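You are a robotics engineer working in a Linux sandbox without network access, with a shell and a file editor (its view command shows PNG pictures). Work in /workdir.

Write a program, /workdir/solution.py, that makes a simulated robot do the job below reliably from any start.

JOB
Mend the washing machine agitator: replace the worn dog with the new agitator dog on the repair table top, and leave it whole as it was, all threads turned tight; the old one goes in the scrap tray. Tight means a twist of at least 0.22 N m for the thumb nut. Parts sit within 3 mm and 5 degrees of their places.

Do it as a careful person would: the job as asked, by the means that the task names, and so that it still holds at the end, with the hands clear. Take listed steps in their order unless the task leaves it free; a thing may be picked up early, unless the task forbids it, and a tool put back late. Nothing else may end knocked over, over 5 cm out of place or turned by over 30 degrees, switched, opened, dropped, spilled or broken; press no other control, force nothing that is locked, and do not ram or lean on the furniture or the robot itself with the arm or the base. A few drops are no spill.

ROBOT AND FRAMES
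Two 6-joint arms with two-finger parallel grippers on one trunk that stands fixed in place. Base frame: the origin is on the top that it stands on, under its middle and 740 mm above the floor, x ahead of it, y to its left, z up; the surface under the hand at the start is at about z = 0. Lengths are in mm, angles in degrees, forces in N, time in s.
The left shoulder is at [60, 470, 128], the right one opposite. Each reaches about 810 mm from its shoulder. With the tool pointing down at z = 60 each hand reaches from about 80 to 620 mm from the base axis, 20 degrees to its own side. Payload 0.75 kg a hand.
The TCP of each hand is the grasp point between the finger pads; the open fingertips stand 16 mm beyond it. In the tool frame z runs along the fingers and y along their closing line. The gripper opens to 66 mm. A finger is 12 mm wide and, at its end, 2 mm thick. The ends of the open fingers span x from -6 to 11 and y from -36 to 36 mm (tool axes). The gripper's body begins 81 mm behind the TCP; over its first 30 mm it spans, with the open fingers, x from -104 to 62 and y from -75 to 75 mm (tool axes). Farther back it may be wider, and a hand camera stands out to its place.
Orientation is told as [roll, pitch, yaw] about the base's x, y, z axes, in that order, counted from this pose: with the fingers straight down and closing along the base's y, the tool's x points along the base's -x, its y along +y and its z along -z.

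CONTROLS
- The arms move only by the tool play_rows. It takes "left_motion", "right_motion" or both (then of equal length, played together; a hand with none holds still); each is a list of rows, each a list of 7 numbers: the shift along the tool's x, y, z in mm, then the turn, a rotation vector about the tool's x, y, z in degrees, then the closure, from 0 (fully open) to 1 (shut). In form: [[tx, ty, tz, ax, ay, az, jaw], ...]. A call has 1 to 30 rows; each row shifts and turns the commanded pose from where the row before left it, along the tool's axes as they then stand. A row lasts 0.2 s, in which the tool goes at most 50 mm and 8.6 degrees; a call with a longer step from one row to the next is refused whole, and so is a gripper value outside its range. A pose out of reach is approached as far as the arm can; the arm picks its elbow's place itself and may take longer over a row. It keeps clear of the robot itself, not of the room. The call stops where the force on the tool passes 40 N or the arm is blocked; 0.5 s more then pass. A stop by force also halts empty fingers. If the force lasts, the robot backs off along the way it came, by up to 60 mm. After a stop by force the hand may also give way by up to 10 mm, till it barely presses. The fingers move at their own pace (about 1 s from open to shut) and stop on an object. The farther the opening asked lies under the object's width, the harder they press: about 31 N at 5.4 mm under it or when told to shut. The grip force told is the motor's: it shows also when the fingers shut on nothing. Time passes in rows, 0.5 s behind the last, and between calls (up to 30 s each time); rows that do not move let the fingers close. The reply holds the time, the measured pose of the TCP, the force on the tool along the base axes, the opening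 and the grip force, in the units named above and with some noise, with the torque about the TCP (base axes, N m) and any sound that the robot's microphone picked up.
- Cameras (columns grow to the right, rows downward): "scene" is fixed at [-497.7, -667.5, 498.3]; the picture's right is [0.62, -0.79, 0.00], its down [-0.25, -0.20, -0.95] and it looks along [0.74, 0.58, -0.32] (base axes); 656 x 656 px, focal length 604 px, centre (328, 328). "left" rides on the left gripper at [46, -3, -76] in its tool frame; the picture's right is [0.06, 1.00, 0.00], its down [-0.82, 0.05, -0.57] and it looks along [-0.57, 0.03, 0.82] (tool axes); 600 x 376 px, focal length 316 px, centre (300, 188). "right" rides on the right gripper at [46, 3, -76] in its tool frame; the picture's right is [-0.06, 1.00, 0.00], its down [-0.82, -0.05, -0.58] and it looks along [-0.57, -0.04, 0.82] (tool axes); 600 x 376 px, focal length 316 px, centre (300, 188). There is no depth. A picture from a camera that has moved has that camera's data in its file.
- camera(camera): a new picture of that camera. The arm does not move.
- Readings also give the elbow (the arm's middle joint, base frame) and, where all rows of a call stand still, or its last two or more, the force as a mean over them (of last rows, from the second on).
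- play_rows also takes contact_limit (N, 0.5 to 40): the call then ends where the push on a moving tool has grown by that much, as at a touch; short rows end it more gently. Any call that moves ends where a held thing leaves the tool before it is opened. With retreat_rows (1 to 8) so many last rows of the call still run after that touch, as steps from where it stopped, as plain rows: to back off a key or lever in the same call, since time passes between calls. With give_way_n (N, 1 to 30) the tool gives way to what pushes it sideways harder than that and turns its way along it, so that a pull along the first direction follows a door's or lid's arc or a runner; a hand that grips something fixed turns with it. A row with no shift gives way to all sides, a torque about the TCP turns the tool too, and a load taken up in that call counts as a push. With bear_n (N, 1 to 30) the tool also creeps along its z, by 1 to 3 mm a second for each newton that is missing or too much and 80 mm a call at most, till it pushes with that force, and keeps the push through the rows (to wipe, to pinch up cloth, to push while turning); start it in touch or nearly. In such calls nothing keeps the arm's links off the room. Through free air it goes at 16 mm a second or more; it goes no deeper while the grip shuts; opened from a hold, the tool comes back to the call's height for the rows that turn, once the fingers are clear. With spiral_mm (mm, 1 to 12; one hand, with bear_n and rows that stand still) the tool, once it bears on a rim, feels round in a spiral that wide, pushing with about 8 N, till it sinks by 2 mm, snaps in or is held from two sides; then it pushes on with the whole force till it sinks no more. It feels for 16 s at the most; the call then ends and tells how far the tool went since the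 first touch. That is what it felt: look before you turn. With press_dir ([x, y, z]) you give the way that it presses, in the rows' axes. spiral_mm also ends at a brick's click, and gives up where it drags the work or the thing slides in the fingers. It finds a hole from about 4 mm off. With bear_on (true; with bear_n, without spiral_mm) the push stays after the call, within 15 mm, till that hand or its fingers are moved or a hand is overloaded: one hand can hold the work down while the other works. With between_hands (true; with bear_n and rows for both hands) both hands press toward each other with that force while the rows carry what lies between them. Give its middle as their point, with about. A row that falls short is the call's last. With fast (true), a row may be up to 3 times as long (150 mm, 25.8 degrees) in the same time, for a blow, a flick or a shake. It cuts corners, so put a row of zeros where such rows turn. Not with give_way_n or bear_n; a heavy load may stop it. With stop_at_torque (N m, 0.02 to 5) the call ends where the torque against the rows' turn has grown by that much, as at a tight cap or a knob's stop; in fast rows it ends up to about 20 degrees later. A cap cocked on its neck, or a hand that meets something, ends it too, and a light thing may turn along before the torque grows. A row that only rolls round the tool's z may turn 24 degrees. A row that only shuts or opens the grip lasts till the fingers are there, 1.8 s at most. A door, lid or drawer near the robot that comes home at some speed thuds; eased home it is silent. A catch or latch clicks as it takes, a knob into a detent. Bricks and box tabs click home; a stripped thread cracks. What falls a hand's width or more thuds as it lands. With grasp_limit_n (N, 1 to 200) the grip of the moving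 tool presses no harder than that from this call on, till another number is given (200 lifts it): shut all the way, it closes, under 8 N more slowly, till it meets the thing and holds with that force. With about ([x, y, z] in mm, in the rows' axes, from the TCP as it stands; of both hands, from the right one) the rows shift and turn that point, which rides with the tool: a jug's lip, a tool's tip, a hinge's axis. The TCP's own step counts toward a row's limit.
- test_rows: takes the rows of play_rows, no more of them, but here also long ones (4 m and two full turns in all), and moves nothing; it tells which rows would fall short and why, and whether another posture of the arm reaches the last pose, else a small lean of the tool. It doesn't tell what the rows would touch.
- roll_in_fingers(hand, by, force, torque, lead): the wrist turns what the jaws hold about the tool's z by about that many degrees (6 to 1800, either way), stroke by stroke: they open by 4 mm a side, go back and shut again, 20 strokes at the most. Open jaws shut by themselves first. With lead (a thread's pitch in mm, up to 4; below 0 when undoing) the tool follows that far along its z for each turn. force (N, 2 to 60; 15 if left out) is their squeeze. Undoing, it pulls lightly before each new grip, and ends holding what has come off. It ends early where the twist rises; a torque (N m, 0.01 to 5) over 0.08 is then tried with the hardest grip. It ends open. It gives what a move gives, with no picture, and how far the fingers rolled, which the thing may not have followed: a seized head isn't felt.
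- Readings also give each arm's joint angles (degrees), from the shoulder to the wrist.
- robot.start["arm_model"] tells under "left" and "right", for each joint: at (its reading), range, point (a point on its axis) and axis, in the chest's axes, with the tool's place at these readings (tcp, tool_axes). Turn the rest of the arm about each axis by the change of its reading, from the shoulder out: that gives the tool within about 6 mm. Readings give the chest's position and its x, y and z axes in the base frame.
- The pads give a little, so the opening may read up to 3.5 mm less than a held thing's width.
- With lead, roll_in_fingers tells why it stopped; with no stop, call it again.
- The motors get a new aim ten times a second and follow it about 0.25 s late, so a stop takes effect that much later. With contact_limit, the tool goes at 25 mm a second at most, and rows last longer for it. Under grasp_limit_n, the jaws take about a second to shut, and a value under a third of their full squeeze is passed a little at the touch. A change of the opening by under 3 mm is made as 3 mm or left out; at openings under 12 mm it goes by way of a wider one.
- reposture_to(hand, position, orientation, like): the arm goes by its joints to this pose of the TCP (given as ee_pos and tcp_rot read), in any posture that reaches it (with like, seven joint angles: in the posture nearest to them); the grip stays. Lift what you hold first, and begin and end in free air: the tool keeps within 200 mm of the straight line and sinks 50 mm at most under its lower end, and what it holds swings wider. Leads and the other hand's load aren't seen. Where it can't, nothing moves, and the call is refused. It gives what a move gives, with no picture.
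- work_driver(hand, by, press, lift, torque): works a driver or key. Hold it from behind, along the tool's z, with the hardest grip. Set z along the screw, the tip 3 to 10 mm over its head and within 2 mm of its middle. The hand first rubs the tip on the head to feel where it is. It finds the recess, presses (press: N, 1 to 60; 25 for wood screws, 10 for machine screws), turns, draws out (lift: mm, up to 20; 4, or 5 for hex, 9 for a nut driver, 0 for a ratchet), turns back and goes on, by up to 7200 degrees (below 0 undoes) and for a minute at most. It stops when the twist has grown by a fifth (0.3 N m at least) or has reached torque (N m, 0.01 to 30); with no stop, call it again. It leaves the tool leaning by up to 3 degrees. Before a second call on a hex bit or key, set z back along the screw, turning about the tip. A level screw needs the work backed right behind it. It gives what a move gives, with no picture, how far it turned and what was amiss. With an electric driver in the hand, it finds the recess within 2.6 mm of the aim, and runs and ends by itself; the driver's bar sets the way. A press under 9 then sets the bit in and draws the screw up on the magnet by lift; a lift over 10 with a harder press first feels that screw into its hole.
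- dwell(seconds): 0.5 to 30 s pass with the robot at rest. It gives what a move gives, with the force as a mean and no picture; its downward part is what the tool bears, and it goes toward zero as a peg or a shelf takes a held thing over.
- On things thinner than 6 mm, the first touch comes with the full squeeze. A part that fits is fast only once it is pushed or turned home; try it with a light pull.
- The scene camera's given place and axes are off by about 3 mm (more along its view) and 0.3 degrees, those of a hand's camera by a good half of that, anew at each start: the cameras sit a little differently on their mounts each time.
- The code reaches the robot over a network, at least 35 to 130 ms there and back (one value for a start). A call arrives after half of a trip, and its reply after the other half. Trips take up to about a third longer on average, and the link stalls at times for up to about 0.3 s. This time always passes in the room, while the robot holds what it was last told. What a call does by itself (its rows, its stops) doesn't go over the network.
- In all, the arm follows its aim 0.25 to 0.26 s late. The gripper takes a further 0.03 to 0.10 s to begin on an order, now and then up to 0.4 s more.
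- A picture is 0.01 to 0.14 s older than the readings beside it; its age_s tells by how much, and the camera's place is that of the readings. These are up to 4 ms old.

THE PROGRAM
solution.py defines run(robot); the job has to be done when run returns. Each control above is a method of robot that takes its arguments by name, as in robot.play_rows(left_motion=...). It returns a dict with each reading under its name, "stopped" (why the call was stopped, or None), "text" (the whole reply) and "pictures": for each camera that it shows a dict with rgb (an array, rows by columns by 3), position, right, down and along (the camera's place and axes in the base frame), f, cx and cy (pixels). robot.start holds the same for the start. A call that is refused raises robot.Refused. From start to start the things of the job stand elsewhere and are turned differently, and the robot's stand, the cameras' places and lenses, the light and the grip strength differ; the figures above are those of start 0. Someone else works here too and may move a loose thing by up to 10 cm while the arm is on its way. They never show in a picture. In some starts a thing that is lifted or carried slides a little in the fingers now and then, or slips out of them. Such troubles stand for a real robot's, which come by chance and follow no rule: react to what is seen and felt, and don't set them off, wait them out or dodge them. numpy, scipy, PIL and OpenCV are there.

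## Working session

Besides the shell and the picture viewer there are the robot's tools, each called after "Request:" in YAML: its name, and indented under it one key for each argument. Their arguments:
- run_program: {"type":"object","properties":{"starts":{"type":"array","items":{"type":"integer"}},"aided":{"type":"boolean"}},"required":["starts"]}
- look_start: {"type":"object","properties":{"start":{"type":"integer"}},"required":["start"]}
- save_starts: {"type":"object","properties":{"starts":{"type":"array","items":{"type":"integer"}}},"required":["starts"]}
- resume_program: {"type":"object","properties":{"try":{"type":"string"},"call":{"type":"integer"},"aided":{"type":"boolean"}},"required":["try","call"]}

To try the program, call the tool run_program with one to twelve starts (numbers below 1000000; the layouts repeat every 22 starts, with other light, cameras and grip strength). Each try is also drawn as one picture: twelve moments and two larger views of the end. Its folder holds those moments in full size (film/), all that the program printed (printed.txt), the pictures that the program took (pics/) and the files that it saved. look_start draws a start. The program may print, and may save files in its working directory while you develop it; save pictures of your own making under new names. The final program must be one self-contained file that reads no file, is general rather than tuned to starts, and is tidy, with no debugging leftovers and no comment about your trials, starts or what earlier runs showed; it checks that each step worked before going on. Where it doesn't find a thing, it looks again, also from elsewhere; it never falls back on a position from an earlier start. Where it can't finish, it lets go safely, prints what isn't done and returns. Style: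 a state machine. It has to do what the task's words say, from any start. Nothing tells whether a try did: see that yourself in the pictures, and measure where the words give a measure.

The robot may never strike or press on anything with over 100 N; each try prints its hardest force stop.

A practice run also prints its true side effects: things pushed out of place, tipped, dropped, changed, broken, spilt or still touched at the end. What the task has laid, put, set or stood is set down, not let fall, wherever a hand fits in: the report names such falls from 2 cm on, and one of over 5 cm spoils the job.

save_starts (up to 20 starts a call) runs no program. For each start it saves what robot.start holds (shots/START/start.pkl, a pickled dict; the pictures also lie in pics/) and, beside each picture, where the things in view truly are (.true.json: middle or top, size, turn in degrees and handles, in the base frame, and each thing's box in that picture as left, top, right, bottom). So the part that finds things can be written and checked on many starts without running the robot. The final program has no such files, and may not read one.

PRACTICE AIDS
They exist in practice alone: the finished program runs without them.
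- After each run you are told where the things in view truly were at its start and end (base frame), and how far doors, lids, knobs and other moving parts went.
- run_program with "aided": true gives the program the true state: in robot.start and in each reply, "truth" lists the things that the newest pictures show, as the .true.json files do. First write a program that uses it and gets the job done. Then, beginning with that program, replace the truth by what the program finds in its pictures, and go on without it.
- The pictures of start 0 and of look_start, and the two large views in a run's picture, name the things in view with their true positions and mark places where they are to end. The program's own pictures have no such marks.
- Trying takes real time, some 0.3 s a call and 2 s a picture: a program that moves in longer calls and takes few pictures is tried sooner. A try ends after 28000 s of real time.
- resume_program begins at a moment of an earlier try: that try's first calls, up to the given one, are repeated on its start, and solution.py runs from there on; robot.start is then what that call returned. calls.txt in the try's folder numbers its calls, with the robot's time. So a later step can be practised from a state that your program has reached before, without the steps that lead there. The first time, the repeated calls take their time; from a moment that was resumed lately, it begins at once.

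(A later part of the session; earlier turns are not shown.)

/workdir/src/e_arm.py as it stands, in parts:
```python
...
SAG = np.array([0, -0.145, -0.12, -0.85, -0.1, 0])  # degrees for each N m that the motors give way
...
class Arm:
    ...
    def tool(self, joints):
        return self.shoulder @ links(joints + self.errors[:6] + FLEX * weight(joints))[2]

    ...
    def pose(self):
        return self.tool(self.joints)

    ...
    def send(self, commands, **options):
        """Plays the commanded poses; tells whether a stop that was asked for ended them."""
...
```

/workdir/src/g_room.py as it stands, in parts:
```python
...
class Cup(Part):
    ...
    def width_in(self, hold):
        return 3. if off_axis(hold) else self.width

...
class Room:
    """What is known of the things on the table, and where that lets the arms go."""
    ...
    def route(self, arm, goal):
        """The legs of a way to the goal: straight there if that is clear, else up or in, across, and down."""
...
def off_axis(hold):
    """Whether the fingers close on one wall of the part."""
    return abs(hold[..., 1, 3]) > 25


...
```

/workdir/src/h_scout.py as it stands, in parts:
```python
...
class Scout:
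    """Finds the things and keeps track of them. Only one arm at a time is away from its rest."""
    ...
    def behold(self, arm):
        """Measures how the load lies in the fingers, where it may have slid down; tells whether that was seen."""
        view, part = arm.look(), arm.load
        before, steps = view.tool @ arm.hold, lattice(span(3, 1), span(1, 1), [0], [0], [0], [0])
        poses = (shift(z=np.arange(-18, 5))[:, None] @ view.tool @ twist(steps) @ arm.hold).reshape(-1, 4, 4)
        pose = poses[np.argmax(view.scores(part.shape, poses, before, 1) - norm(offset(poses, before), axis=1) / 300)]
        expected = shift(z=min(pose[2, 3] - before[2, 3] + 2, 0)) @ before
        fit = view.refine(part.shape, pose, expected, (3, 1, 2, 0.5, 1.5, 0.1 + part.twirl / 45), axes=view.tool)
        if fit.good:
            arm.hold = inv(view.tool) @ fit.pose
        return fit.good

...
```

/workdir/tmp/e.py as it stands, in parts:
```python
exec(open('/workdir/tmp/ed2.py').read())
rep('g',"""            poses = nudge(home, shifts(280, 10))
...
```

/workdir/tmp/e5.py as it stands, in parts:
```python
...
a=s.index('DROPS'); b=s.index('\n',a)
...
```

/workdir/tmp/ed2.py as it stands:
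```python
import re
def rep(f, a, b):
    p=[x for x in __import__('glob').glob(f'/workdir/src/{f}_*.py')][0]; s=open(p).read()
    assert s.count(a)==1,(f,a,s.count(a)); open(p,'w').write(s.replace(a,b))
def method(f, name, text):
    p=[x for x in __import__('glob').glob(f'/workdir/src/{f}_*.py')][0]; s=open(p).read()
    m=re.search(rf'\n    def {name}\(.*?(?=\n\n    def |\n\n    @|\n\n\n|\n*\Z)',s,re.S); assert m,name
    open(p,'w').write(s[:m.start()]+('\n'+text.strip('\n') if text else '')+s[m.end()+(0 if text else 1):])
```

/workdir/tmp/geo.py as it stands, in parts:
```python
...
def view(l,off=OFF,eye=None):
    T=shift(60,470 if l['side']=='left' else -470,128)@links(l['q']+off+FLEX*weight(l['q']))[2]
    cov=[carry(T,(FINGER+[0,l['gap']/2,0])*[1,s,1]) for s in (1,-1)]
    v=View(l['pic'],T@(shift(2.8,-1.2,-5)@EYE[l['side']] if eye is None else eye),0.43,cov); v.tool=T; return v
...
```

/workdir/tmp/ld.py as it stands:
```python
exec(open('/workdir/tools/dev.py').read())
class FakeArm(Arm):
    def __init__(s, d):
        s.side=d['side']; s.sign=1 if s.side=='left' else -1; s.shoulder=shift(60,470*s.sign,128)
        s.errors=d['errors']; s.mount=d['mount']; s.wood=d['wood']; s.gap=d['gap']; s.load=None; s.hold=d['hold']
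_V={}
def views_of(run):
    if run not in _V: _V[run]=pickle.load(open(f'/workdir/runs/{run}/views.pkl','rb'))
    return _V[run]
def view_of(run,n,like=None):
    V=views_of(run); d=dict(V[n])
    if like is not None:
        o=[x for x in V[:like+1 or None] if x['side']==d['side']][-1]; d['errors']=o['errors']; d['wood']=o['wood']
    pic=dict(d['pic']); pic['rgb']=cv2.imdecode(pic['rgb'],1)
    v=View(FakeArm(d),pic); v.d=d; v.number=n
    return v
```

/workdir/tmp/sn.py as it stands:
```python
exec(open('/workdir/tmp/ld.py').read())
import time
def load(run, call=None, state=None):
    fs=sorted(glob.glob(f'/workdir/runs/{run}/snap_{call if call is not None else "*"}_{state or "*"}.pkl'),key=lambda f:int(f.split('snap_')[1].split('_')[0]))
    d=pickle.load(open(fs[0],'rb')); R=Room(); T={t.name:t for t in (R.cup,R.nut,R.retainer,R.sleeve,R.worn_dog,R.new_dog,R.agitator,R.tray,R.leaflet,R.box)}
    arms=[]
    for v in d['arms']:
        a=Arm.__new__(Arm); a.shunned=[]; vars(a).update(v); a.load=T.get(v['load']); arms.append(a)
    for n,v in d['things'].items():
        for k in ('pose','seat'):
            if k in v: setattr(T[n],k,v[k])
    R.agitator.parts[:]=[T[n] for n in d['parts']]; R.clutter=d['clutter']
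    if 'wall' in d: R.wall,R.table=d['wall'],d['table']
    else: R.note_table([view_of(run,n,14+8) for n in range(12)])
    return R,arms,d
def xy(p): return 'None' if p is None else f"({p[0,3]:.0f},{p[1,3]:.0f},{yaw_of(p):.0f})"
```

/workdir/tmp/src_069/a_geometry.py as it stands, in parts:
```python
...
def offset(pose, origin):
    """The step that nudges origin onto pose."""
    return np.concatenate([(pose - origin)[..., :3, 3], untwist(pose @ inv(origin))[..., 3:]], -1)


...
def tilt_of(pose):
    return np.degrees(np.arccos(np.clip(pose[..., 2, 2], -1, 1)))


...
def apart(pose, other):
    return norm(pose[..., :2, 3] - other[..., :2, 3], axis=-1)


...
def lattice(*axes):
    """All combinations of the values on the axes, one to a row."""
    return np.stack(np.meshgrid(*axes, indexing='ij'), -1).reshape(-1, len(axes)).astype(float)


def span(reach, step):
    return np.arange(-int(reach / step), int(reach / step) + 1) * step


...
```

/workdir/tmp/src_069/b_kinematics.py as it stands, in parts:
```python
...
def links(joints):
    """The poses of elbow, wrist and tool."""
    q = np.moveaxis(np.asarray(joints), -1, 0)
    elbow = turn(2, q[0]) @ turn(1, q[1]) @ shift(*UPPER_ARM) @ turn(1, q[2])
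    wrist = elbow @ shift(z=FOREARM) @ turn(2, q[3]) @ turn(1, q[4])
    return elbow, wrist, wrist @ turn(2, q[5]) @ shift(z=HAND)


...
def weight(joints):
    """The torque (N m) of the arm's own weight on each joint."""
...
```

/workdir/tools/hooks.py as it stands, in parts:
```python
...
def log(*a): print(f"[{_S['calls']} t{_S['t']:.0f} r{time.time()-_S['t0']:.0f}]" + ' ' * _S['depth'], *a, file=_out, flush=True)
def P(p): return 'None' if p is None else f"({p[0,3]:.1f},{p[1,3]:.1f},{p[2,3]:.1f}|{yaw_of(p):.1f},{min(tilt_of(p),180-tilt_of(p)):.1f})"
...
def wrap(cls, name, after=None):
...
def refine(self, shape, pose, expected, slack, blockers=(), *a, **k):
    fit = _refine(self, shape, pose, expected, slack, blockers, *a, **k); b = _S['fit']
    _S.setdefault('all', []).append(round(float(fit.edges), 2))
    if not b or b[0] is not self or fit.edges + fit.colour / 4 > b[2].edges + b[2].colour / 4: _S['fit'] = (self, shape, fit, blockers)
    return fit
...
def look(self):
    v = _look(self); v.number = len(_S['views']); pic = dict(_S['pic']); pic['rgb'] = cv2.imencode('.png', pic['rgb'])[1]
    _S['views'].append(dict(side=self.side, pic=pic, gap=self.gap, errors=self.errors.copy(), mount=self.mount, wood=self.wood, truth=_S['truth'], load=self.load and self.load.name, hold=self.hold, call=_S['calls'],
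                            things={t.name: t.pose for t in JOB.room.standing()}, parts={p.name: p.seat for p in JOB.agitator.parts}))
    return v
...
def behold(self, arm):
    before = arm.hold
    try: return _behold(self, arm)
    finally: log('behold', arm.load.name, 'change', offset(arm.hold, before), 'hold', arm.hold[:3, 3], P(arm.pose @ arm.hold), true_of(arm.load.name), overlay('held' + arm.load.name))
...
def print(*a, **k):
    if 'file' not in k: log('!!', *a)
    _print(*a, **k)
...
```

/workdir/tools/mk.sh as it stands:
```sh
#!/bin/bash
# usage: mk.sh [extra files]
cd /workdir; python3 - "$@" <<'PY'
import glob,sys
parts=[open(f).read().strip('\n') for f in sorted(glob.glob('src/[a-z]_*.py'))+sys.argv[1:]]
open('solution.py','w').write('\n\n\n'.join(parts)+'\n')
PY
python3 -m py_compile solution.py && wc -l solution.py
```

```bash
cd /workdir; cut -c1-200 runs/072_start600/out.txt | grep -v " fly " | head -48; cat tools/drop2.py | head -30
```

```text
[83 t0 r280] recover 
[84 t209 r281]  grip 66.0 -> 65.6 (184.9,175.1,314.3|-89.9,0.3)
[85 t210 r282]  grip 66.0 -> 66.0 (259.5,-469.6,361.4|-0.2,0.2)
[85 t210 r282]  search_agitator cup
[87 t212 r286]   sight  agitator (250.7,16.0,0.0|-0.0,0.0) 20.0 -> False (250.7,16.0,0.0|-0.0,0.0) T(249,17,0|-87,0) #0 e0.34 c-0.00 all[0.34]
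[90 t221 r300]   sight  agitator (250.7,16.0,0.0|-0.0,0.0) 20.0 -> False (250.7,16.0,0.0|-0.0,0.0) T(249,17,0|-87,0) #1 e0.36 c-0.06 all[0.36]
[93 t230 r315]   sight  agitator (250.7,16.0,0.0|-0.0,0.0) 20.0 -> True (249.9,15.9,-0.1|-0.0,0.0) T(249,17,0|-87,0) #2 e0.50 c0.10 all[0.5]
[93 t230 r315]   gauge  cup -> None seat 161.0 T(608,283,-8|29,90) #2 e0.32 c-0.81 all[0.32]
[93 t230 r326]   hunt cup -> False (249.0,17.0,0.0|-0.0,0.0) T(608,283,-8|29,90) #2 e0.00 c-1.00 all[0.0, 0.0, 0.0]
[93 t230 r326]  locate cup
[95 t247 r353]   sight  cup (249.0,17.0,0.0|-0.0,0.0) 33.0 -> False (249.0,17.0,0.0|-0.0,0.0) T(608,283,-8|29,90) #3 e0.43 c-0.46 all[0.25, 0.34, 0.41, 0.0, 0.0, 0.48, 0.43, 0.37, 0.35, 0.37, 0.35, 0.
[103 t275 r391]   sight  cup (601.5,273.0,0.0|-0.0,0.0) 33.0 -> True (629.3,244.8,40.9|118.0,89.7) T(608,283,-8|29,90) #6 e0.75 c0.61 all[0.17, 0.31, 0.21, 0.75, 0.75, 0.31, 0.26, 0.73, 0.72, 0.32, 0.
[103 t275 r391]  approach cup 
[104 t281 r397]   grip 54.0 -> 53.6 (550.4,267.5,165.4|-179.9,30.1)
[107 t289 r409]   sight  cup (629.3,244.8,40.9|118.0,89.7) 14.0 180.0 -> True (628.8,246.8,36.0|118.6,90.0) T(608,283,-8|29,90) #7 e0.90 c0.68 all[0.9]
[111 t295 r416]   settle (594.7,309.2,70.6|-61.4,43.0) 1.5 3.0 -> [ 1.11  0.4  -0.31  0.06  0.37 -0.06]
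[115 t298 r420]   lower (594.7,309.2,42.6|-61.4,43.0) 7.0  -> -1.1 at (593.3,308.4,41.5|-61.6,43.2) F 2.7
[116 t298 r421]   sight  cup (628.8,246.8,36.0|118.6,90.0) 14.0 4.0 -> True (628.3,246.4,35.6|118.6,89.7) T(608,283,-8|29,90) #8 e0.92 c0.86 all[0.92, 0.92]
[121 t306 r429]   settle (594.2,308.8,42.5|-61.4,42.7) 0.7 -> [ 0.53  0.47  0.02 -0.33 -0.47  0.13]
[122 t307 r430]   grip 0.0 -> 28.1 (593.8,309.2,42.2|-61.5,43.0)
[122 t307 r430]  lift left
[125 t310 r434]   draw_cup left -> None F -0.5 (593.7,306.0,54.6|-63.8,43.2)
[128 t312 r437]   pull 25.0 -> True F -4.8 (593.6,306.1,61.8|-63.7,42.8)
[131 t315 r443]   behold cup change [-0.31 -0.15  0.02 -0.09  0.36 -0.  ] hold [-48.18  -0.15  53.81] (627.2,245.0,68.5|118.5,89.7) T(607,282,25|29,90) #9 e0.96 c0.69 all[0.96]
[131 t315 r443]  set_down left (490.0,135.0,0.0|-120.0,0.0)
[134 t324 r459]   behold cup change [-0.15 -0.19 -0.02  0.19 -0.05  0.01] hold [-48.33  -0.34  53.79] (490.9,136.0,33.6|-119.7,0.2) T(490,141,36|162,0) #10 e0.94 c0.69 all[0.94]
[144 t333 r473]   lower (492.8,140.3,57.1|59.9,46.7) 3.0 -> 12.4 at (492.9,140.2,69.5|59.9,46.9) F 7.1
[144 t333 r473]   release left
[146 t335 r476]    grip 54.0 -> 54.1 (493.6,140.1,72.1|59.5,46.9)
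[148 t337 r479]   sight  cup (490.3,134.6,-2.5|-120.0,0.0) 14.0 180.0 -> True (492.9,134.8,-3.2|-120.0,0.0) T(492,139,0|162,0) #11 e0.98 c0.95 all[0.98]
[148 t337 r479]  locate cup
[150 t342 r484]   sight  cup (492.9,134.8,0.0|-120.0,0.0) 33.0 -> True (494.2,135.6,-2.8|-120.0,0.0) T(492,139,0|162,0) #12 e0.92 c0.95 all[0.92]
[150 t342 r484] STATE CUP_OFF cpu 27 mem 234
[150 t342 r484] take_off cup
[150 t342 r485]  approach cup 
[151 t346 r489]   grip 54.0 -> 54.1 (482.0,150.9,175.6|-39.9,0.3)
[153 t347 r492]   sight  cup (494.2,135.6,-2.8|-120.0,0.0) 14.0 180.0 -> True (493.5,135.5,-3.0|-120.0,0.0) T(492,139,0|162,0) #13 e0.96 c0.76 all[0.96]
[154 t349 r494]   settle (493.5,135.5,96.0|-30.0,0.0) 1.5 3.0 -> [ 0.44  0.53 -0.31 -0.09 -0.12 -0.13]
[158 t352 r498]   lower (493.5,135.5,68.0|-30.0,0.0) 7.0  -> 3.3 at (493.9,134.5,71.3|-30.0,0.2) F 0.6
[159 t352 r499]   sight  cup (493.5,135.5,-3.0|-120.0,0.0) 14.0 4.0 -> True (493.3,135.6,-2.5|-120.0,0.0) T(492,139,0|162,0) #14 e0.92 c0.72 all[0.92, 0.92]
[160 t354 r501]   settle (493.3,135.6,68.5|-30.0,0.0) 0.7 -> [-0.12  0.31 -0.    0.53  0.17  0.05]
[161 t355 r502]   grip 0.0 -> 28.2 (493.9,135.4,68.5|-30.0,0.3)
[161 t355 r502]  lift left
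[162 t356 r503]   draw_cup left -> None F -2.2 (492.6,136.4,72.4|-29.9,0.8)
[164 t357 r506]   pull 25.0 -> True F -3.6 (492.1,136.5,78.0|-29.9,1.0)
[167 t360 r511]   behold cup change [ 0.98 -0.53 -0.02  0.37 -0.15  0.  ] hold [ 1.29 -0.53 70.98] (492.0,135.5,33.8|-119.9,0.2) T(491,139,36|162,0) #15 e0.91 c0.63 all[0.91]
[167 t360 r511]  set_down left (365.0,600.0,0.0|-60.0,0.0)
[170 t367 r523]   behold cup change [ 0.09 -0.09 -0.    0.07  0.03  0.  ] hold [ 1.38 -0.62 70.97] (362.1,601.5,32.2|-59.8,0.3) T(355,602,36|-138,0) #16 e0.93 c0.63 all[0.93]
ORDER = ['cup', 'nut', 'retainer', 'sleeve', 'worn dog', 'new dog']
def start_number(robot):
    best = None
    for n in range(22):
        d = pickle.load(open(f'/workdir/shots/{n}/start.pkl', 'rb'))
        e = sum(norm(np.subtract(d[k], robot.start[k])) for k in ('left_ee_pos', 'right_ee_pos')) + norm(np.subtract(d['pictures']['scene']['position'], robot.start['pictures']['scene']['position']))
        if best is None or e < best[0]: best = (e, n)
    return best[1]
_D = {}
_lift, _insert = Fitter.lift, Fitter.insert
def let_go(self, arm, pose):
    if 'start' not in _D: _D['start'] = start_number(arm.robot); _D['todo'] = ORDER[(_D['start'] // 2) % 6:]; log('start number', _D['start'])
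    part = arm.load
    if part.name not in _D['todo']: return
    _D['todo'].remove(part.name); rng = np.random.default_rng(_D['start'] * 11 + len(part.name))
    a, d = rng.uniform(0, 6.28), rng.uniform(5, 20 + part.radius * 0.6)
    goal = shift(d * np.cos(a), d * np.sin(a), 4) @ pose
    if isinstance(part, Dog): goal = shift(z=-rng.uniform(0, 70)) @ shift(*offset(pose @ arm.hold, self.agitator.pose)[:2] * rng.uniform(0, 0.4)) @ pose
    try: self.travel(arm, pose); arm.go(goal)
    except Blocked: pass
    log('DROP', part.name, f'off {d:.0f}', P(arm.pose @ arm.hold))
    arm.robot.play_rows(**{arm.side + '_motion': [[0, 0, 0, 0, 0, 0, max(0., 1 - (arm.gap + 8) / 66)]] * 3}); arm.send(arm.command[None])
def lift(self, arm):
    seated = arm.load in self.agitator.parts
    r = _lift(self, arm)
    if r and seated: let_go(self, arm, arm.pose)
    return r
def insert(self, arm, part, high):
    if part.name == 'new dog': let_go(self, arm, self.room.hover(self.agitator.pose @ part.seat, arm.hold))
    return _insert(self, arm, part, high)
```

```bash
cd /workdir && python3 - <<'E'
exec(open('tmp/ed2.py').read())
rep('g', "return 3. if off_axis(hold) else self.width", "return 4.5 if off_axis(hold) else self.width")
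rep('h', """        view, part = arm.look(), arm.load
        before, steps = view.tool @ arm.hold, lattice(span(3, 1), span(1, 1), [0], [0], [0], [0])
""", """        view, part, droop = arm.look(), arm.load, 18 * off_axis(arm.hold)
        before, steps = view.tool @ arm.hold, lattice(span(3, 1), span(1, 1), [0], [0], span(droop, 2), [0])
""")
rep('h', """        fit = view.refine(part.shape, pose, expected, (3, 1, 2, 0.5, 1.5, 0.1 + part.twirl / 45), axes=view.tool)
""", """        slack = (3, 1, 2, 0.5 + droop / 9, 1.5 + droop / 2, 0.1 + part.twirl / 45)
        fit = view.refine(part.shape, pose, expected, slack, axes=view.tool)
""")
E
cat > tmp/t3.py <<'E'
exec(open('/workdir/tmp/sn.py').read())
R=Room(); cup=R.cup; S=Scout.__new__(Scout); ims=[]
for n in (3,4):
    v=view_of('071_start518',n); a=v.arm; a.load=cup; a.look=lambda: v; b=a.hold
    ok=S.behold(a); p=v.tool@a.hold
    f=v.refine(cup.shape,p,p,np.full(6,.1))
    print(n,ok,offset(a.hold,b),'tilt %.1f'%tilt_of(p),'e%.2f'%f.edges)
E
python3 tmp/t3.py
cat > tools/drop3.py <<'E'
_D = {'n': 0}
_fly = Scout.fly
def fly(self, arm, goal):
    if arm.load and arm.load.name == 'cup' and _D['n'] < 2 and not off_axis(arm.hold) and tilt_of(arm.pose @ arm.hold) < 10 and apart(arm.pose, goal) > 90:
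        _D['n'] += 1; rng = np.random.default_rng(int(abs(arm.pose[0, 3]) * 1000))
        path = np.vstack(self.room.route(arm, goal)); k = max(1, int(len(path) * rng.uniform(0.1, 0.6)))
        commands = links(path[:k + 2] + SAG * weight(path[:k + 2]))[2]
        arm.send(commands[:k - 1]) if k > 1 else None
        log('DROP way', arm.load.name, P(arm.pose @ arm.hold), k, len(path))
        arm.closure = max(0., 1 - (arm.gap + 8) / 66); arm.send(commands[k - 1:]); arm.closure = 1.; arm.send(arm.command[None])
    _fly(self, arm, goal)
Scout.fly = fly
wrap(Fitter, 'stand_up')
STOP = 'SLIDE_OUT'
E
tools/mk.sh tools/hooks.py tools/drop3.py; awk 'length>120' src/*.py
```

```text
3 True [ 3.84  0.97 -0.65 -0.36 -4.89  0.  ] tilt 148.6 e0.55
4 True [ 6.44 -0.71 -5.78 -0.18 -6.27 -0.  ] tilt 96.1 e0.63
2100 solution.py
```

Request:
run_program:
  starts: [660,661,662,663,664,665,678,679,680,681,666,668]
  aided: true

```text
start 660: the program ran to its end; ended at 1002 s after 337 calls; force stops 0; side effects: ag cup on the floor; picture: runs/073_start660/film.png
truly, at the start (base frame, mm): agitator base middle [199.0, -99.0, 105.0], turned -104.0 degrees; thrust ring middle [199.0, -99.0, 57.0], turned -104.0 degrees; agitator dog middle [39.0, -170.0, 11.0], turned 13.0 degrees; auger sleeve middle [199.0, -99.0, 108.0], turned -104.0 degrees; retainer plate middle [199.0, -99.0, 166.0], turned -104.0 degrees; softener cup middle [199.0, -99.0, 198.0], turned -104.0 degrees; scrap top [191.0, 164.0, 4.0], turned -56.0 degrees; leaflet middle [507.0, -301.0, 133.0], turned -91.0 degrees; washer parts box middle [530.0, 420.0, 40.0], turned -78.0 degrees
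truly, at the end (base frame, mm): agitator base middle [199.0, -100.0, 105.0], turned -104.0 degrees; thrust ring middle [199.0, -100.0, 57.0], turned -104.0 degrees; agitator dog middle [39.0, -170.0, 11.0], turned 13.0 degrees; auger sleeve middle [199.0, -100.0, 108.0], turned -104.0 degrees; retainer plate middle [199.0, -100.0, 166.0], turned -104.0 degrees; thumb nut middle [199.0, -100.0, 185.0], turned -104.0 degrees; scrap top [191.0, 164.0, 4.0], turned -56.0 degrees; leaflet middle [507.0, -301.0, 133.0], turned -91.0 degrees; washer parts box middle [530.0, 420.0, 40.0], turned -78.0 degrees
While trying to take off the cup: the cup has left the fingers.
While trying to take off the cup: the cup cannot be found.
While trying to take off the cup: the cup cannot be found.
While trying to take off the cup: the cup cannot be found.
While trying to take off the cup: the cup cannot be found.
While trying to take off the cup: the cup cannot be found.
Not done: take off the cup; slide the agitator to where a hand can work on it; unscrew the nut; take off the retainer; take off the sleeve; put the worn dog in the scrap tray; set in the new dog; put on the sleeve; put on the retainer; screw the nut tight; press on the cup; slide the agitator back.

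start 661: the program ran to its end; ended at 302 s after 118 calls; force stops 0; side effects: none; picture: runs/073_start661/film.png
truly, at the start (base frame, mm): agitator base middle [142.0, 231.0, 105.0], turned -90.0 degrees; thrust ring middle [142.0, 231.0, 57.0], turned -90.0 degrees; agitator dog middle [52.0, -67.0, 11.0], turned -149.0 degrees; auger sleeve middle [142.0, 231.0, 108.0], turned -90.0 degrees; retainer plate middle [142.0, 231.0, 166.0], turned -90.0 degrees; softener cup middle [142.0, 231.0, 198.0], turned -90.0 degrees; scrap tray middle [253.0, 484.0, 11.0], turned -64.0 degrees; leaflet middle [411.0, -129.0, 133.0], turned -75.0 degrees
truly, at the end (base frame, mm): agitator base middle [142.0, 231.0, 105.0], turned -90.0 degrees; thrust ring middle [142.0, 231.0, 57.0], turned -90.0 degrees; agitator dog middle [52.0, -67.0, 11.0], turned -149.0 degrees; auger sleeve middle [142.0, 231.0, 108.0], turned -90.0 degrees; retainer plate middle [142.0, 231.0, 166.0], turned -90.0 degrees; thumb nut middle [142.0, 231.0, 185.0], turned -90.0 degrees; softener cup middle [533.0, 50.0, 37.0], turned 115.0 degrees; scrap top [253.0, 484.0, 4.0], turned -64.0 degrees; scrap tray middle [253.0, 484.0, 11.0], turned -64.0 degrees
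While trying to take off the cup: the cup has left the fingers.
While trying to take off the cup: no hand can bring the cup to its place.
While trying to take off the cup: no hand can bring the cup to its place.
While trying to take off the cup: no hand can bring the cup to its place.
While trying to take off the cup: no hand can bring the cup to its place.
While trying to take off the cup: no hand can bring the cup to its place.
Not done: take off the cup; slide the agitator to where a hand can work on it; unscrew the nut; take off the retainer; take off the sleeve; put the worn dog in the scrap tray; set in the new dog; put on the sleeve; put on the retainer; screw the nut tight; press on the cup; slide the agitator back.

start 662: the program ran to its end; ended at 372 s after 204 calls; force stops 0; side effects: none; picture: runs/073_start662/film.png
truly, at the start (base frame, mm): agitator base middle [86.0, -255.0, 105.0], turned -90.0 degrees; thrust ring middle [86.0, -255.0, 57.0], turned -90.0 degrees; agitator dog middle [237.0, -472.0, 11.0], turned 92.0 degrees; auger sleeve middle [86.0, -255.0, 108.0], turned -90.0 degrees; retainer plate middle [86.0, -255.0, 166.0], turned -90.0 degrees; softener cup middle [86.0, -255.0, 198.0], turned -90.0 degrees; scrap top [129.0, 3.0, 4.0], turned -93.0 degrees; leaflet middle [395.0, -541.0, 133.0], turned -80.0 degrees; washer parts box middle [480.0, 320.0, 40.0], turned -78.0 degrees
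truly, at the end (base frame, mm): agitator base middle [86.0, -255.0, 105.0], turned -90.0 degrees; thrust ring middle [86.0, -255.0, 57.0], turned -90.0 degrees; agitator dog middle [237.0, -472.0, 11.0], turned 92.0 degrees; auger sleeve middle [86.0, -255.0, 108.0], turned -90.0 degrees; retainer plate middle [86.0, -255.0, 166.0], turned -90.0 degrees; thumb nut middle [86.0, -255.0, 185.0], turned -90.0 degrees; softener cup middle [444.0, -46.0, 37.0], turned -159.0 degrees; scrap top [129.0, 3.0, 4.0], turned -93.0 degrees; scrap tray middle [129.0, 3.0, 11.0], turned -93.0 degrees; washer parts box middle [480.0, 320.0, 40.0], turned -78.0 degrees
While trying to take off the cup: the cup has left the fingers.
While trying to take off the cup: the cup has left the fingers.

start 663: the program ran to its end; ended at 282 s after 153 calls; force stops 0; side effects: none; picture: runs/073_start663/film.png
truly, at the start (base frame, mm): agitator base middle [103.0, 222.0, 105.0], turned -113.0 degrees; thrust ring middle [103.0, 222.0, 57.0], turned -113.0 degrees; agitator dog middle [271.0, -76.0, 11.0], turned -169.0 degrees; auger sleeve middle [103.0, 222.0, 108.0], turned -113.0 degrees; retainer plate middle [103.0, 222.0, 166.0], turned -113.0 degrees; softener cup middle [103.0, 222.0, 198.0], turned -113.0 degrees; scrap top [260.0, 537.0, 4.0], turned -111.0 degrees; leaflet middle [420.0, -197.0, 133.0], turned -97.0 degrees; scrap tray middle [260.0, 537.0, 11.0], turned -111.0 degrees
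truly, at the end (base frame, mm): agitator base middle [103.0, 222.0, 105.0], turned -113.0 degrees; thrust ring middle [103.0, 222.0, 57.0], turned -113.0 degrees; agitator dog middle [271.0, -76.0, 11.0], turned -169.0 degrees; auger sleeve middle [103.0, 222.0, 108.0], turned -113.0 degrees; retainer plate middle [103.0, 222.0, 166.0], turned -113.0 degrees; thumb nut middle [103.0, 222.0, 185.0], turned -113.0 degrees; softener cup middle [516.0, 167.0, 37.0], turned 137.0 degrees; scrap top [260.0, 537.0, 4.0], turned -111.0 degrees; leaflet middle [420.0, -197.0, 133.0], turned -97.0 degrees
While trying to take off the cup: the cup has left the fingers.
While trying to take off the cup: the cup has left the fingers.

start 664: the program ran to its end; ended at 239 s after 119 calls; force stops 0; side effects: none; picture: runs/073_start664/film.png
truly, at the start (base frame, mm): agitator base middle [131.0, -230.0, 105.0], turned -128.0 degrees; thrust ring middle [131.0, -230.0, 57.0], turned -128.0 degrees; agitator dog middle [276.0, -449.0, 11.0], turned 84.0 degrees; auger sleeve middle [131.0, -230.0, 108.0], turned -128.0 degrees; retainer plate middle [131.0, -230.0, 166.0], turned -128.0 degrees; softener cup middle [131.0, -230.0, 198.0], turned -128.0 degrees; scrap top [146.0, 127.0, 4.0], turned -123.0 degrees; leaflet middle [441.0, -528.0, 133.0], turned -92.0 degrees; washer parts box middle [530.0, 320.0, 40.0], turned -78.0 degrees
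truly, at the end (base frame, mm): agitator base middle [130.0, -232.0, 105.0], turned -128.0 degrees; thrust ring middle [130.0, -232.0, 57.0], turned -128.0 degrees; agitator dog middle [276.0, -449.0, 11.0], turned 84.0 degrees; auger sleeve middle [130.0, -232.0, 108.0], turned -128.0 degrees; retainer plate middle [130.0, -232.0, 166.0], turned -128.0 degrees; thumb nut middle [130.0, -232.0, 185.0], turned -128.0 degrees; softener cup middle [340.0, -103.0, 37.0], turned -157.0 degrees; scrap top [146.0, 127.0, 4.0], turned -123.0 degrees; scrap tray middle [146.0, 127.0, 11.0], turned -123.0 degrees; leaflet middle [441.0, -528.0, 133.0], turned -92.0 degrees
While trying to take off the cup: the cup has left the fingers.

start 665: the program ran to its end; ended at 384 s after 202 calls; force stops 0; side effects: none; picture: runs/073_start665/film.png
truly, at the start (base frame, mm): agitator base middle [107.0, -213.0, 105.0], turned -57.0 degrees; thrust ring middle [107.0, -213.0, 57.0], turned -57.0 degrees; agitator dog middle [270.0, -486.0, 11.0], turned -122.0 degrees; auger sleeve middle [107.0, -213.0, 108.0], turned -57.0 degrees; retainer plate middle [107.0, -213.0, 166.0], turned -57.0 degrees; softener cup middle [107.0, -213.0, 198.0], turned -57.0 degrees; scrap top [204.0, 95.0, 4.0], turned -87.0 degrees; washer parts box middle [530.0, 320.0, 40.0], turned -78.0 degrees; leaflet middle [440.0, -599.0, 133.0], turned -90.0 degrees
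truly, at the end (base frame, mm): agitator base middle [107.0, -215.0, 105.0], turned -57.0 degrees; thrust ring middle [107.0, -215.0, 57.0], turned -57.0 degrees; agitator dog middle [270.0, -486.0, 11.0], turned -122.0 degrees; auger sleeve middle [107.0, -215.0, 108.0], turned -57.0 degrees; retainer plate middle [107.0, -215.0, 166.0], turned -57.0 degrees; thumb nut middle [107.0, -215.0, 185.0], turned -57.0 degrees; softener cup middle [345.0, -98.0, 37.0], turned 1.0 degrees; scrap top [204.0, 95.0, 4.0], turned -87.0 degrees; scrap tray middle [204.0, 95.0, 11.0], turned -87.0 degrees; washer parts box middle [530.0, 320.0, 40.0], turned -78.0 degrees
While trying to take off the cup: the cup has left the fingers.

start 678: the program ran to its end; ended at 452 s after 267 calls; force stops 0; side effects: none; picture: runs/073_start678/film.png
truly, at the start (base frame, mm): agitator base middle [211.0, -142.0, 105.0], turned -57.0 degrees; thrust ring middle [211.0, -142.0, 57.0], turned -57.0 degrees; agitator dog middle [19.0, -205.0, 11.0], turned 105.0 degrees; auger sleeve middle [211.0, -142.0, 108.0], turned -57.0 degrees; retainer plate middle [211.0, -142.0, 166.0], turned -57.0 degrees; softener cup middle [211.0, -142.0, 198.0], turned -57.0 degrees; scrap top [299.0, 141.0, 4.0], turned -84.0 degrees; leaflet middle [525.0, -411.0, 133.0], turned -87.0 degrees; washer parts box middle [530.0, 420.0, 40.0], turned -78.0 degrees
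truly, at the end (base frame, mm): agitator base middle [209.0, -143.0, 105.0], turned -57.0 degrees; thrust ring middle [209.0, -143.0, 57.0], turned -57.0 degrees; agitator dog middle [19.0, -205.0, 11.0], turned 105.0 degrees; auger sleeve middle [209.0, -143.0, 108.0], turned -57.0 degrees; retainer plate middle [209.0, -143.0, 166.0], turned -57.0 degrees; thumb nut middle [209.0, -143.0, 185.0], turned -57.0 degrees; softener cup middle [440.0, -78.0, 37.0], turned -66.0 degrees; scrap top [299.0, 141.0, 4.0], turned -84.0 degrees; scrap tray middle [299.0, 141.0, 11.0], turned -84.0 degrees; leaflet middle [525.0, -411.0, 133.0], turned -87.0 degrees
While trying to take off the cup: the cup has left the fingers.
While trying to take off the cup: the cup has left the fingers.

start 679: the program ran to its end; ended at 371 s after 195 calls; force stops 0; side effects: none; picture: runs/073_start679/film.png
truly, at the start (base frame, mm): agitator base middle [194.0, -45.0, 105.0], turned -94.0 degrees; thrust ring middle [194.0, -45.0, 57.0], turned -94.0 degrees; agitator dog middle [209.0, -341.0, 11.0], turned 10.0 degrees; auger sleeve middle [194.0, -45.0, 108.0], turned -94.0 degrees; retainer plate middle [194.0, -45.0, 166.0], turned -94.0 degrees; softener cup middle [194.0, -45.0, 198.0], turned -94.0 degrees; scrap top [154.0, 279.0, 4.0], turned -119.0 degrees; leaflet middle [482.0, -334.0, 133.0], turned -102.0 degrees; washer parts box middle [530.0, 420.0, 40.0], turned -78.0 degrees; scrap tray middle [154.0, 279.0, 11.0], turned -119.0 degrees
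truly, at the end (base frame, mm): agitator base middle [194.0, -44.0, 105.0], turned -94.0 degrees; thrust ring middle [194.0, -44.0, 57.0], turned -94.0 degrees; agitator dog middle [135.0, -370.0, 11.0], turned 19.0 degrees; auger sleeve middle [194.0, -44.0, 108.0], turned -94.0 degrees; retainer plate middle [194.0, -44.0, 166.0], turned -94.0 degrees; thumb nut middle [194.0, -44.0, 185.0], turned -94.0 degrees; softener cup middle [406.0, -21.0, 37.0], turned 115.0 degrees; scrap top [154.0, 279.0, 4.0], turned -119.0 degrees; leaflet middle [483.0, -335.0, 133.0], turned -103.0 degrees; scrap tray middle [154.0, 279.0, 11.0], turned -119.0 degrees; washer parts box middle [530.0, 420.0, 40.0], turned -78.0 degrees
While trying to take off the cup: the cup has left the fingers.
While trying to take off the cup: the cup has left the fingers.

start 680: the program ran to its end; ended at 264 s after 144 calls; force stops 0; side effects: none; picture: runs/073_start680/film.png
truly, at the start (base frame, mm): agitator base middle [152.0, 211.0, 105.0], turned -109.0 degrees; thrust ring middle [152.0, 211.0, 57.0], turned -109.0 degrees; agitator dog middle [279.0, -5.0, 11.0], turned -3.0 degrees; auger sleeve middle [152.0, 211.0, 108.0], turned -109.0 degrees; retainer plate middle [152.0, 211.0, 166.0], turned -109.0 degrees; softener cup middle [152.0, 211.0, 198.0], turned -109.0 degrees; scrap top [264.0, 472.0, 4.0], turned -110.0 degrees; scrap tray middle [264.0, 472.0, 11.0], turned -110.0 degrees; leaflet middle [446.0, 10.0, 133.0], turned -80.0 degrees
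truly, at the end (base frame, mm): agitator base middle [151.0, 212.0, 105.0], turned -109.0 degrees; thrust ring middle [151.0, 212.0, 57.0], turned -109.0 degrees; agitator dog middle [279.0, -5.0, 11.0], turned -3.0 degrees; auger sleeve middle [151.0, 212.0, 108.0], turned -109.0 degrees; retainer plate middle [151.0, 212.0, 166.0], turned -109.0 degrees; thumb nut middle [151.0, 212.0, 185.0], turned -109.0 degrees; softener cup middle [519.0, 416.0, 37.0], turned -15.0 degrees; scrap top [264.0, 472.0, 4.0], turned -110.0 degrees; scrap tray middle [264.0, 472.0, 11.0], turned -110.0 degrees; washer parts box middle [530.0, 720.0, 40.0], turned -78.0 degrees; leaflet middle [446.0, 10.0, 133.0], turned -80.0 degrees
While trying to take off the cup: the cup has left the fingers.
While trying to take off the cup: the cup has left the fingers.

start 681: the program ran to its end; ended at 348 s after 203 calls; force stops 0; side effects: none; picture: runs/073_start681/film.png
truly, at the start (base frame, mm): agitator base middle [36.0, -238.0, 105.0], turned -86.0 degrees; thrust ring middle [36.0, -238.0, 57.0], turned -86.0 degrees; agitator dog middle [224.0, -323.0, 11.0], turned -166.0 degrees; auger sleeve middle [36.0, -238.0, 108.0], turned -86.0 degrees; retainer plate middle [36.0, -238.0, 166.0], turned -86.0 degrees; softener cup middle [36.0, -238.0, 198.0], turned -86.0 degrees; scrap top [230.0, 105.0, 4.0], turned -101.0 degrees; leaflet middle [435.0, -354.0, 133.0], turned -88.0 degrees; washer parts box middle [480.0, 370.0, 40.0], turned -78.0 degrees
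truly, at the end (base frame, mm): agitator base middle [36.0, -239.0, 105.0], turned -86.0 degrees; thrust ring middle [36.0, -239.0, 57.0], turned -86.0 degrees; agitator dog middle [224.0, -323.0, 11.0], turned -166.0 degrees; auger sleeve middle [36.0, -239.0, 108.0], turned -86.0 degrees; retainer plate middle [36.0, -239.0, 166.0], turned -86.0 degrees; thumb nut middle [36.0, -239.0, 185.0], turned -86.0 degrees; softener cup middle [364.0, 2.0, 37.0], turned 56.0 degrees; scrap top [230.0, 105.0, 4.0], turned -101.0 degrees; scrap tray middle [230.0, 105.0, 11.0], turned -101.0 degrees; leaflet middle [435.0, -354.0, 133.0], turned -88.0 degrees; washer parts box middle [480.0, 370.0, 40.0], turned -78.0 degrees
While trying to take off the cup: the cup has left the fingers.

start 666: the program ran to its end; ended at 319 s after 159 calls; force stops 0; side effects: none; picture: runs/073_start666/film.png
truly, at the start (base frame, mm): agitator base middle [249.0, 17.0, 105.0], turned -87.0 degrees; thrust ring middle [249.0, 17.0, 57.0], turned -87.0 degrees; agitator dog middle [158.0, -273.0, 11.0], turned 50.0 degrees; auger sleeve middle [249.0, 17.0, 108.0], turned -87.0 degrees; retainer plate middle [249.0, 17.0, 166.0], turned -87.0 degrees; softener cup middle [249.0, 17.0, 198.0], turned -87.0 degrees; scrap top [371.0, 261.0, 4.0], turned -129.0 degrees; scrap tray middle [371.0, 261.0, 11.0], turned -129.0 degrees; leaflet middle [409.0, -355.0, 133.0], turned -90.0 degrees
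truly, at the end (base frame, mm): agitator base middle [249.0, 17.0, 105.0], turned -87.0 degrees; thrust ring middle [249.0, 17.0, 57.0], turned -87.0 degrees; agitator dog middle [158.0, -273.0, 11.0], turned 50.0 degrees; auger sleeve middle [249.0, 17.0, 108.0], turned -87.0 degrees; retainer plate middle [249.0, 17.0, 166.0], turned -87.0 degrees; thumb nut middle [249.0, 17.0, 185.0], turned -87.0 degrees; softener cup middle [360.0, 600.0, 37.0], turned -3.0 degrees; scrap top [371.0, 261.0, 4.0], turned -129.0 degrees; washer parts box middle [530.0, 520.0, 40.0], turned -78.0 degrees; leaflet middle [409.0, -355.0, 133.0], turned -90.0 degrees; scrap tray middle [371.0, 261.0, 11.0], turned -129.0 degrees
While trying to take off the cup: the cup has left the fingers.
While trying to take off the cup: the cup has left the fingers.

start 668: the program ran to its end; ended at 385 s after 235 calls; force stops 0; side effects: none; picture: runs/073_start668/film.png
truly, at the start (base frame, mm): agitator base middle [166.0, 186.0, 105.0], turned -106.0 degrees; thrust ring middle [166.0, 186.0, 57.0], turned -106.0 degrees; agitator dog middle [140.0, 11.0, 11.0], turned 71.0 degrees; auger sleeve middle [166.0, 186.0, 108.0], turned -106.0 degrees; retainer plate middle [166.0, 186.0, 166.0], turned -106.0 degrees; softener cup middle [166.0, 186.0, 198.0], turned -106.0 degrees; scrap top [364.0, 425.0, 4.0], turned -63.0 degrees; scrap tray middle [364.0, 425.0, 11.0], turned -63.0 degrees
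truly, at the end (base frame, mm): agitator base middle [166.0, 188.0, 105.0], turned -106.0 degrees; thrust ring middle [166.0, 188.0, 57.0], turned -106.0 degrees; agitator dog middle [140.0, 11.0, 11.0], turned 71.0 degrees; auger sleeve middle [166.0, 188.0, 108.0], turned -106.0 degrees; retainer plate middle [166.0, 188.0, 166.0], turned -106.0 degrees; thumb nut middle [166.0, 188.0, 185.0], turned -106.0 degrees; softener cup middle [431.0, 602.0, 37.0], turned 97.0 degrees; scrap top [364.0, 425.0, 4.0], turned -63.0 degrees; washer parts box middle [530.0, 720.0, 40.0], turned -78.0 degrees; scrap tray middle [364.0, 425.0, 11.0], turned -63.0 degrees
While trying to take off the cup: the cup has left the fingers.
While trying to take off the cup: the cup has left the fingers.
```

```bash
cd /workdir; sed -n '/DROP/,$p' runs/073_start661/out.txt | grep -v " fly " | cut -c1-170 | head -24; echo; for s in 660 662 663 664 665 666 668 678 679 680 681; do echo "== $s"; sed -n '/DROP/,$p' runs/073_start$s/out.txt | grep -E "DROP|hunt|locate|grip 0.0|sight  cup.*33.0 -> True" | cut -c1-135 | head -$([ $s = 660 ] && echo 4 || echo 0); done; grep -h "grip 0.0" runs/073_*/out.txt | awk '{print $7}' | sort | uniq -c | tr '\n' ' '; sed -n '/DROP/,$p' runs/073_start679/out.txt | grep -E "DROP|heard|agitator dog|sight" | cut -c1-150 | head -30
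```

```text
[73 t185 r334]   DROP way cup (240.6,189.5,226.4|33.0,13.1) 9 21
[74 t186 r336]   >> heard: thud
[75 t188 r338] !! While trying to take off the cup: the cup has left the fingers.
[75 t188 r338] recover 
[76 t189 r340]  grip 12.0 -> 12.0 (297.4,164.6,261.3|-97.4,6.9)
[77 t190 r342]  grip 66.0 -> 66.0 (297.3,164.5,261.2|-97.4,6.9)
[78 t191 r343]  grip 66.0 -> 66.0 (258.3,-469.8,361.9|-0.0,0.3)
[78 t191 r343]  locate cup
[80 t193 r354]   sight  cup (296.8,163.9,0.0|53.0,0.0) 33.0 -> False (296.8,163.9,0.0|53.0,0.0) T(533,50,-25|115,145) #26 e0.40 c-0.16 all[0.24, 0.15, 0.4, 0.39, 0.45, 0.
[91 t233 r417]   sight  cup (538.5,31.5,0.0|53.0,0.0) 33.0 -> True (518.4,40.3,68.5|45.9,35.3) T(533,50,-25|115,145) #30 e0.87 c0.77 all[0.42, 0.45, 0.44, 0.46, 0.32, 0.3
[91 t233 r417]  stand_up cup
[91 t233 r417]   approach cup 
[91 t233 r417] !! While trying to take off the cup: no hand can bring the cup to its place.
[91 t233 r417] recover 
[92 t237 r422]  grip 66.0 -> 66.0 (478.9,142.6,284.3|-59.8,14.9)
[93 t238 r423]  grip 66.0 -> 66.0 (258.3,-469.6,362.1|-0.0,0.4)
[93 t238 r423]  locate agitator
[95 t242 r430]   sight  agitator (138.5,231.4,0.0|-0.0,0.0) 67.0 -> True (136.8,231.6,-1.4|-0.0,0.0) T(142,231,0|-90,0) #31 e0.74 c0.57 all[0.74]
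[95 t242 r430]  stand_up agitator
[95 t242 r430]  locate cup
[97 t246 r441]   sight  cup (536.2,57.5,0.0|45.9,0.0) 33.0 -> True (521.2,42.2,70.5|46.3,35.5) T(533,50,-25|115,145) #32 e0.74 c0.75 all[0.34, 0.56, 0.32, 0.31, 0.42, 0.4
[97 t246 r441]  stand_up cup
[97 t246 r441]   approach cup 
[97 t246 r441] !! While trying to take off the cup: no hand can bring the cup to its place.

== 660
[73 t184 r332]   DROP way cup (184.7,-146.7,219.4|0.5,0.1) 3 22
[85 t208 r382]   hunt cup -> False (228.9,-203.4,0.0|-11.6,0.0) T(-653,-362,-760|63,145) #28 e0.00 c-1.00 all[0.0, 0.0, 0.0]
[85 t208 r382]  locate cup
[128 t343 r587]  locate agitator
== 662
== 663
== 664
== 665
== 666
== 668
== 678
== 679
== 680
== 681
      1 28.0       2 28.1       3 28.2       2 28.3       1 28.4      10 28.5       9 28.6       4 28.7       4 28.8       1 4.2       1 5.3       1 5.4       1 6.5 [75 t171 r322]   DROP way cup (273.4,-113.8,228.3|-78.8,14.4) 13 29
[82 t180 r335]   sight  agitator (201.2,-44.9,0.0|0.0,0.0) 20.0 -> False (201.2,-44.9,0.0|0.0,0.0) T(194,-44,0|-94,0) #26 e0.31 c-0.12 all[0.31]
[85 t189 r348]   sight  agitator (201.2,-44.9,0.0|0.0,0.0) 20.0 -> False (201.2,-44.9,0.0|0.0,0.0) T(194,-44,0|-94,0) #27 e0.35 c-0.17 all[0.35]
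[88 t198 r364]   sight  agitator (201.2,-44.9,0.0|0.0,0.0) 20.0 -> False (201.2,-44.9,0.0|0.0,0.0) T(194,-44,0|-94,0) #28 e0.51 c-0.26 all[0.51]
[90 t214 r409]   sight  cup (304.1,-120.3,0.0|-100.0,0.0) 33.0 -> False (304.1,-120.3,0.0|-100.0,0.0) T(190,-343,-2|-161,90) #29 e0.40 c-0.27 all[0.13
[94 t228 r433]   sight  cup (192.0,-378.0,0.0|-100.0,0.0) 33.0 -> True (203.8,-377.0,42.1|107.8,89.4) T(190,-343,-2|-161,90) #31 e0.83 c0.74 all[0.11,
[98 t242 r455]    sight  cup (203.8,-377.0,42.1|107.8,89.4) 14.0 180.0 -> True (204.8,-380.4,41.9|108.1,89.6) T(190,-343,-2|-161,90) #32 e0.74 c0.50 a
[105 t248 r465]    sight  cup (204.8,-380.4,41.9|108.1,89.6) 14.0 4.0 -> True (204.9,-380.3,42.0|108.1,89.8) T(190,-343,-2|-161,90) #33 e0.77 c0.46 al
[129 t273 r526]    sight  cup (128.6,-270.4,1.0|180.0,0.0) 14.0 180.0 -> True (130.4,-268.2,0.4|180.0,0.0) T(127,-269,0|-83,0) #36 e0.87 c0.39 all[0.8
[131 t280 r536]    sight  cup (130.4,-268.2,0.0|180.0,0.0) 33.0 -> True (130.0,-268.5,-1.8|180.0,0.0) T(127,-269,0|-83,0) #37 e0.98 c1.00 all[0.98]
[134 t286 r548]   sight  cup (130.0,-268.5,-1.8|180.0,0.0) 14.0 180.0 -> True (130.9,-268.7,-1.7|180.0,0.0) T(127,-269,0|-83,0) #38 e0.90 c0.44 all[0.
[141 t293 r557]   sight  cup (130.9,-268.7,-1.7|180.0,0.0) 14.0 4.0 -> True (130.9,-269.3,-1.1|180.0,0.0) T(127,-269,0|-83,0) #39 e0.83 c0.44 all[0.83
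[150 t302 r578]   DROP way cup (193.9,-226.5,65.9|135.3,10.7) 8 25
[157 t310 r595]   sight  cup (232.9,-192.8,0.0|114.8,0.0) 33.0 -> False (232.9,-192.8,0.0|114.8,0.0) T(173,-258,0|-130,0) #41 e0.35 c-0.15 all[0.1, 0.
[162 t332 r623]   sight  cup (171.0,-262.5,0.0|114.8,0.0) 33.0 -> True (177.5,-257.9,-2.2|114.8,0.0) T(173,-258,0|-130,0) #43 e0.99 c0.98 all[0.99]
[165 t340 r634]   sight  cup (177.5,-257.9,-2.2|114.8,0.0) 14.0 180.0 -> True (177.3,-259.4,-1.6|114.8,0.0) T(173,-258,0|-130,0) #44 e0.98 c0.79 all[0
[172 t345 r642]   sight  cup (177.3,-259.4,-1.6|114.8,0.0) 14.0 4.0 -> True (177.2,-259.9,-1.1|114.8,0.0) T(173,-258,0|-130,0) #45 e0.93 c0.78 all[0.9
[195 t371 r692]   sight  cup (416.1,-24.5,0.3|-0.1,0.0) 14.0 180.0 -> True (415.4,-23.4,0.5|-0.1,0.0) T(406,-21,0|115,0) #48 e0.98 c0.81 all[0.98]
```

```bash
cd /workdir && tools/mk.sh && rm -rf tmp/src_074 && cp -r src tmp/src_074 && cp solution.py tmp/solution_074.py && diff tmp/solution_069.py solution.py; awk 'length>120' solution.py; grep -n "open(\|pickle\|truth\|time\." solution.py; python3 -m pyflakes solution.py 2>/dev/null
```

```text
1960 solution.py
297c297
<             [(42, 51.4), (38, 51.8), (15.2, 69.9), (12.1, 73), (15.2, 41.4), (42, 0)])
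---
>             [(42, 51.4), (38, 51.8), (15.2, 69.9), (12.1, 73), (15.2, 41.4), (42, 0), (37.9, 0.3)])
611a612,615
>     def has_lost_load(self):
>         width = self.load.width_in(self.hold) if self.load else 0
>         return bool(width) and self.gap < max(width - 6, width / 4)
> 
629c633
<         if self.load and self.gap < self.load.width - 6:
---
>         if self.has_lost_load():
846a851,853
>     def width_in(self, hold):
>         return self.width
> 
855a863,879
> class Cup(Part):
>     """Fallen over, it may rest on its knob, and may be pinched by its lower rim."""
> 
>     def __init__(self):
>         super().__init__('cup', CUP, radius=42, height=73, grip=71, width=28, opening=54, seat=161, gate=185)
>         self.flanks.append(shift(z=36.5) @ turn(1, 145) @ shift(z=-36.5))
> 
>     def width_in(self, hold):
>         return 4.5 if off_axis(hold) else self.width
> 
>     def loose_holds(self, pose):
>         holds, costs = super().loose_holds(pose)
>         yaw, side, lean = lattice(self.grasps, [-40, 40], span(45, 15)).T
>         pinches = inv(turn(2, yaw) @ shift(y=side, z=9) @ turn(1, 180 + lean) @ DOWN @ shift(z=-9))
>         return np.vstack([holds, pinches]), np.r_[costs, np.full(len(pinches), 5 if lies(pose) else np.inf)]
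> 
> 
908c932
<         self.cup = Part('cup', CUP, radius=42, height=73, grip=71, width=28, opening=54, seat=161, gate=185)
---
>         self.cup = Cup()
938a963,966
>     def note_wall(self, part):
>         """The wall is no nearer than the far side of a part on the table."""
>         self.wall = max(self.wall, carry(part.pose, part.shape.skin[:, :3])[:, 0].max())
> 
980,981c1008,1009
<         slopes down, clear of its overhang."""
<         overhang = 1.4 * HOVER * np.maximum(-pose[..., 2, 2], 0)
---
>         slopes down, clear of its overhang; with a finger inside it, before its mouth."""
>         overhang = 1.4 * HOVER * np.where(off_axis(hold), -1, np.maximum(-pose[..., 2, 2], 0))
1157a1186
>         masked = isinstance(thing, Part) and thing is not self.cup  # the room behind has the other parts' colours
1163c1192
<             mask = view.backed(self.table) if isinstance(thing, Part) else 1  # the wall is as pale as some parts
---
>             mask = view.backed(self.table) if masked else 1
1226a1256,1260
> def off_axis(hold):
>     """Whether the fingers close on one wall of the part."""
>     return abs(hold[..., 1, 3]) > 25
> 
> 
1330,1331c1364,1365
<         """Whether the fit is beyond doubt. The knurled nut has fewer clean edges than the rest."""
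<         return (fit.edges > (0.52 if thing is self.room.nut else 0.7)
---
>         """Whether the fit is beyond doubt. The knurled nut and the rounded cup have fewer clean edges than the rest."""
>         return (fit.edges > {'nut': 0.52, 'cup': 0.63}.get(thing.name, 0.7)
1401,1402c1435,1436
<         view, part = arm.look(), arm.load
<         before, steps = view.tool @ arm.hold, lattice(span(3, 1), span(1, 1), [0], [0], [0], [0])
---
>         view, part, droop = arm.look(), arm.load, 18 * off_axis(arm.hold)
>         before, steps = view.tool @ arm.hold, lattice(span(3, 1), span(1, 1), [0], [0], span(droop, 2), [0])
1406c1440,1441
<         fit = view.refine(part.shape, pose, expected, (3, 1, 2, 0.5, 1.5, 0.1 + part.twirl / 45), axes=view.tool)
---
>         slack = (3, 1, 2, 0.5 + droop / 9, 1.5 + droop / 2, 0.1 + part.twirl / 45)
>         fit = view.refine(part.shape, pose, expected, slack, axes=view.tool)
1495c1530
<         if not -3.5 < arm.gap - part.width < part.excess:
---
>         if not -3.5 < arm.gap - part.width_in(hold) < part.excess:
1560a1596
>             self.room.note_wall(part)
1684c1720
<         if part and arm.gap < part.width - 6:
---
>         if arm.has_lost_load():
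```

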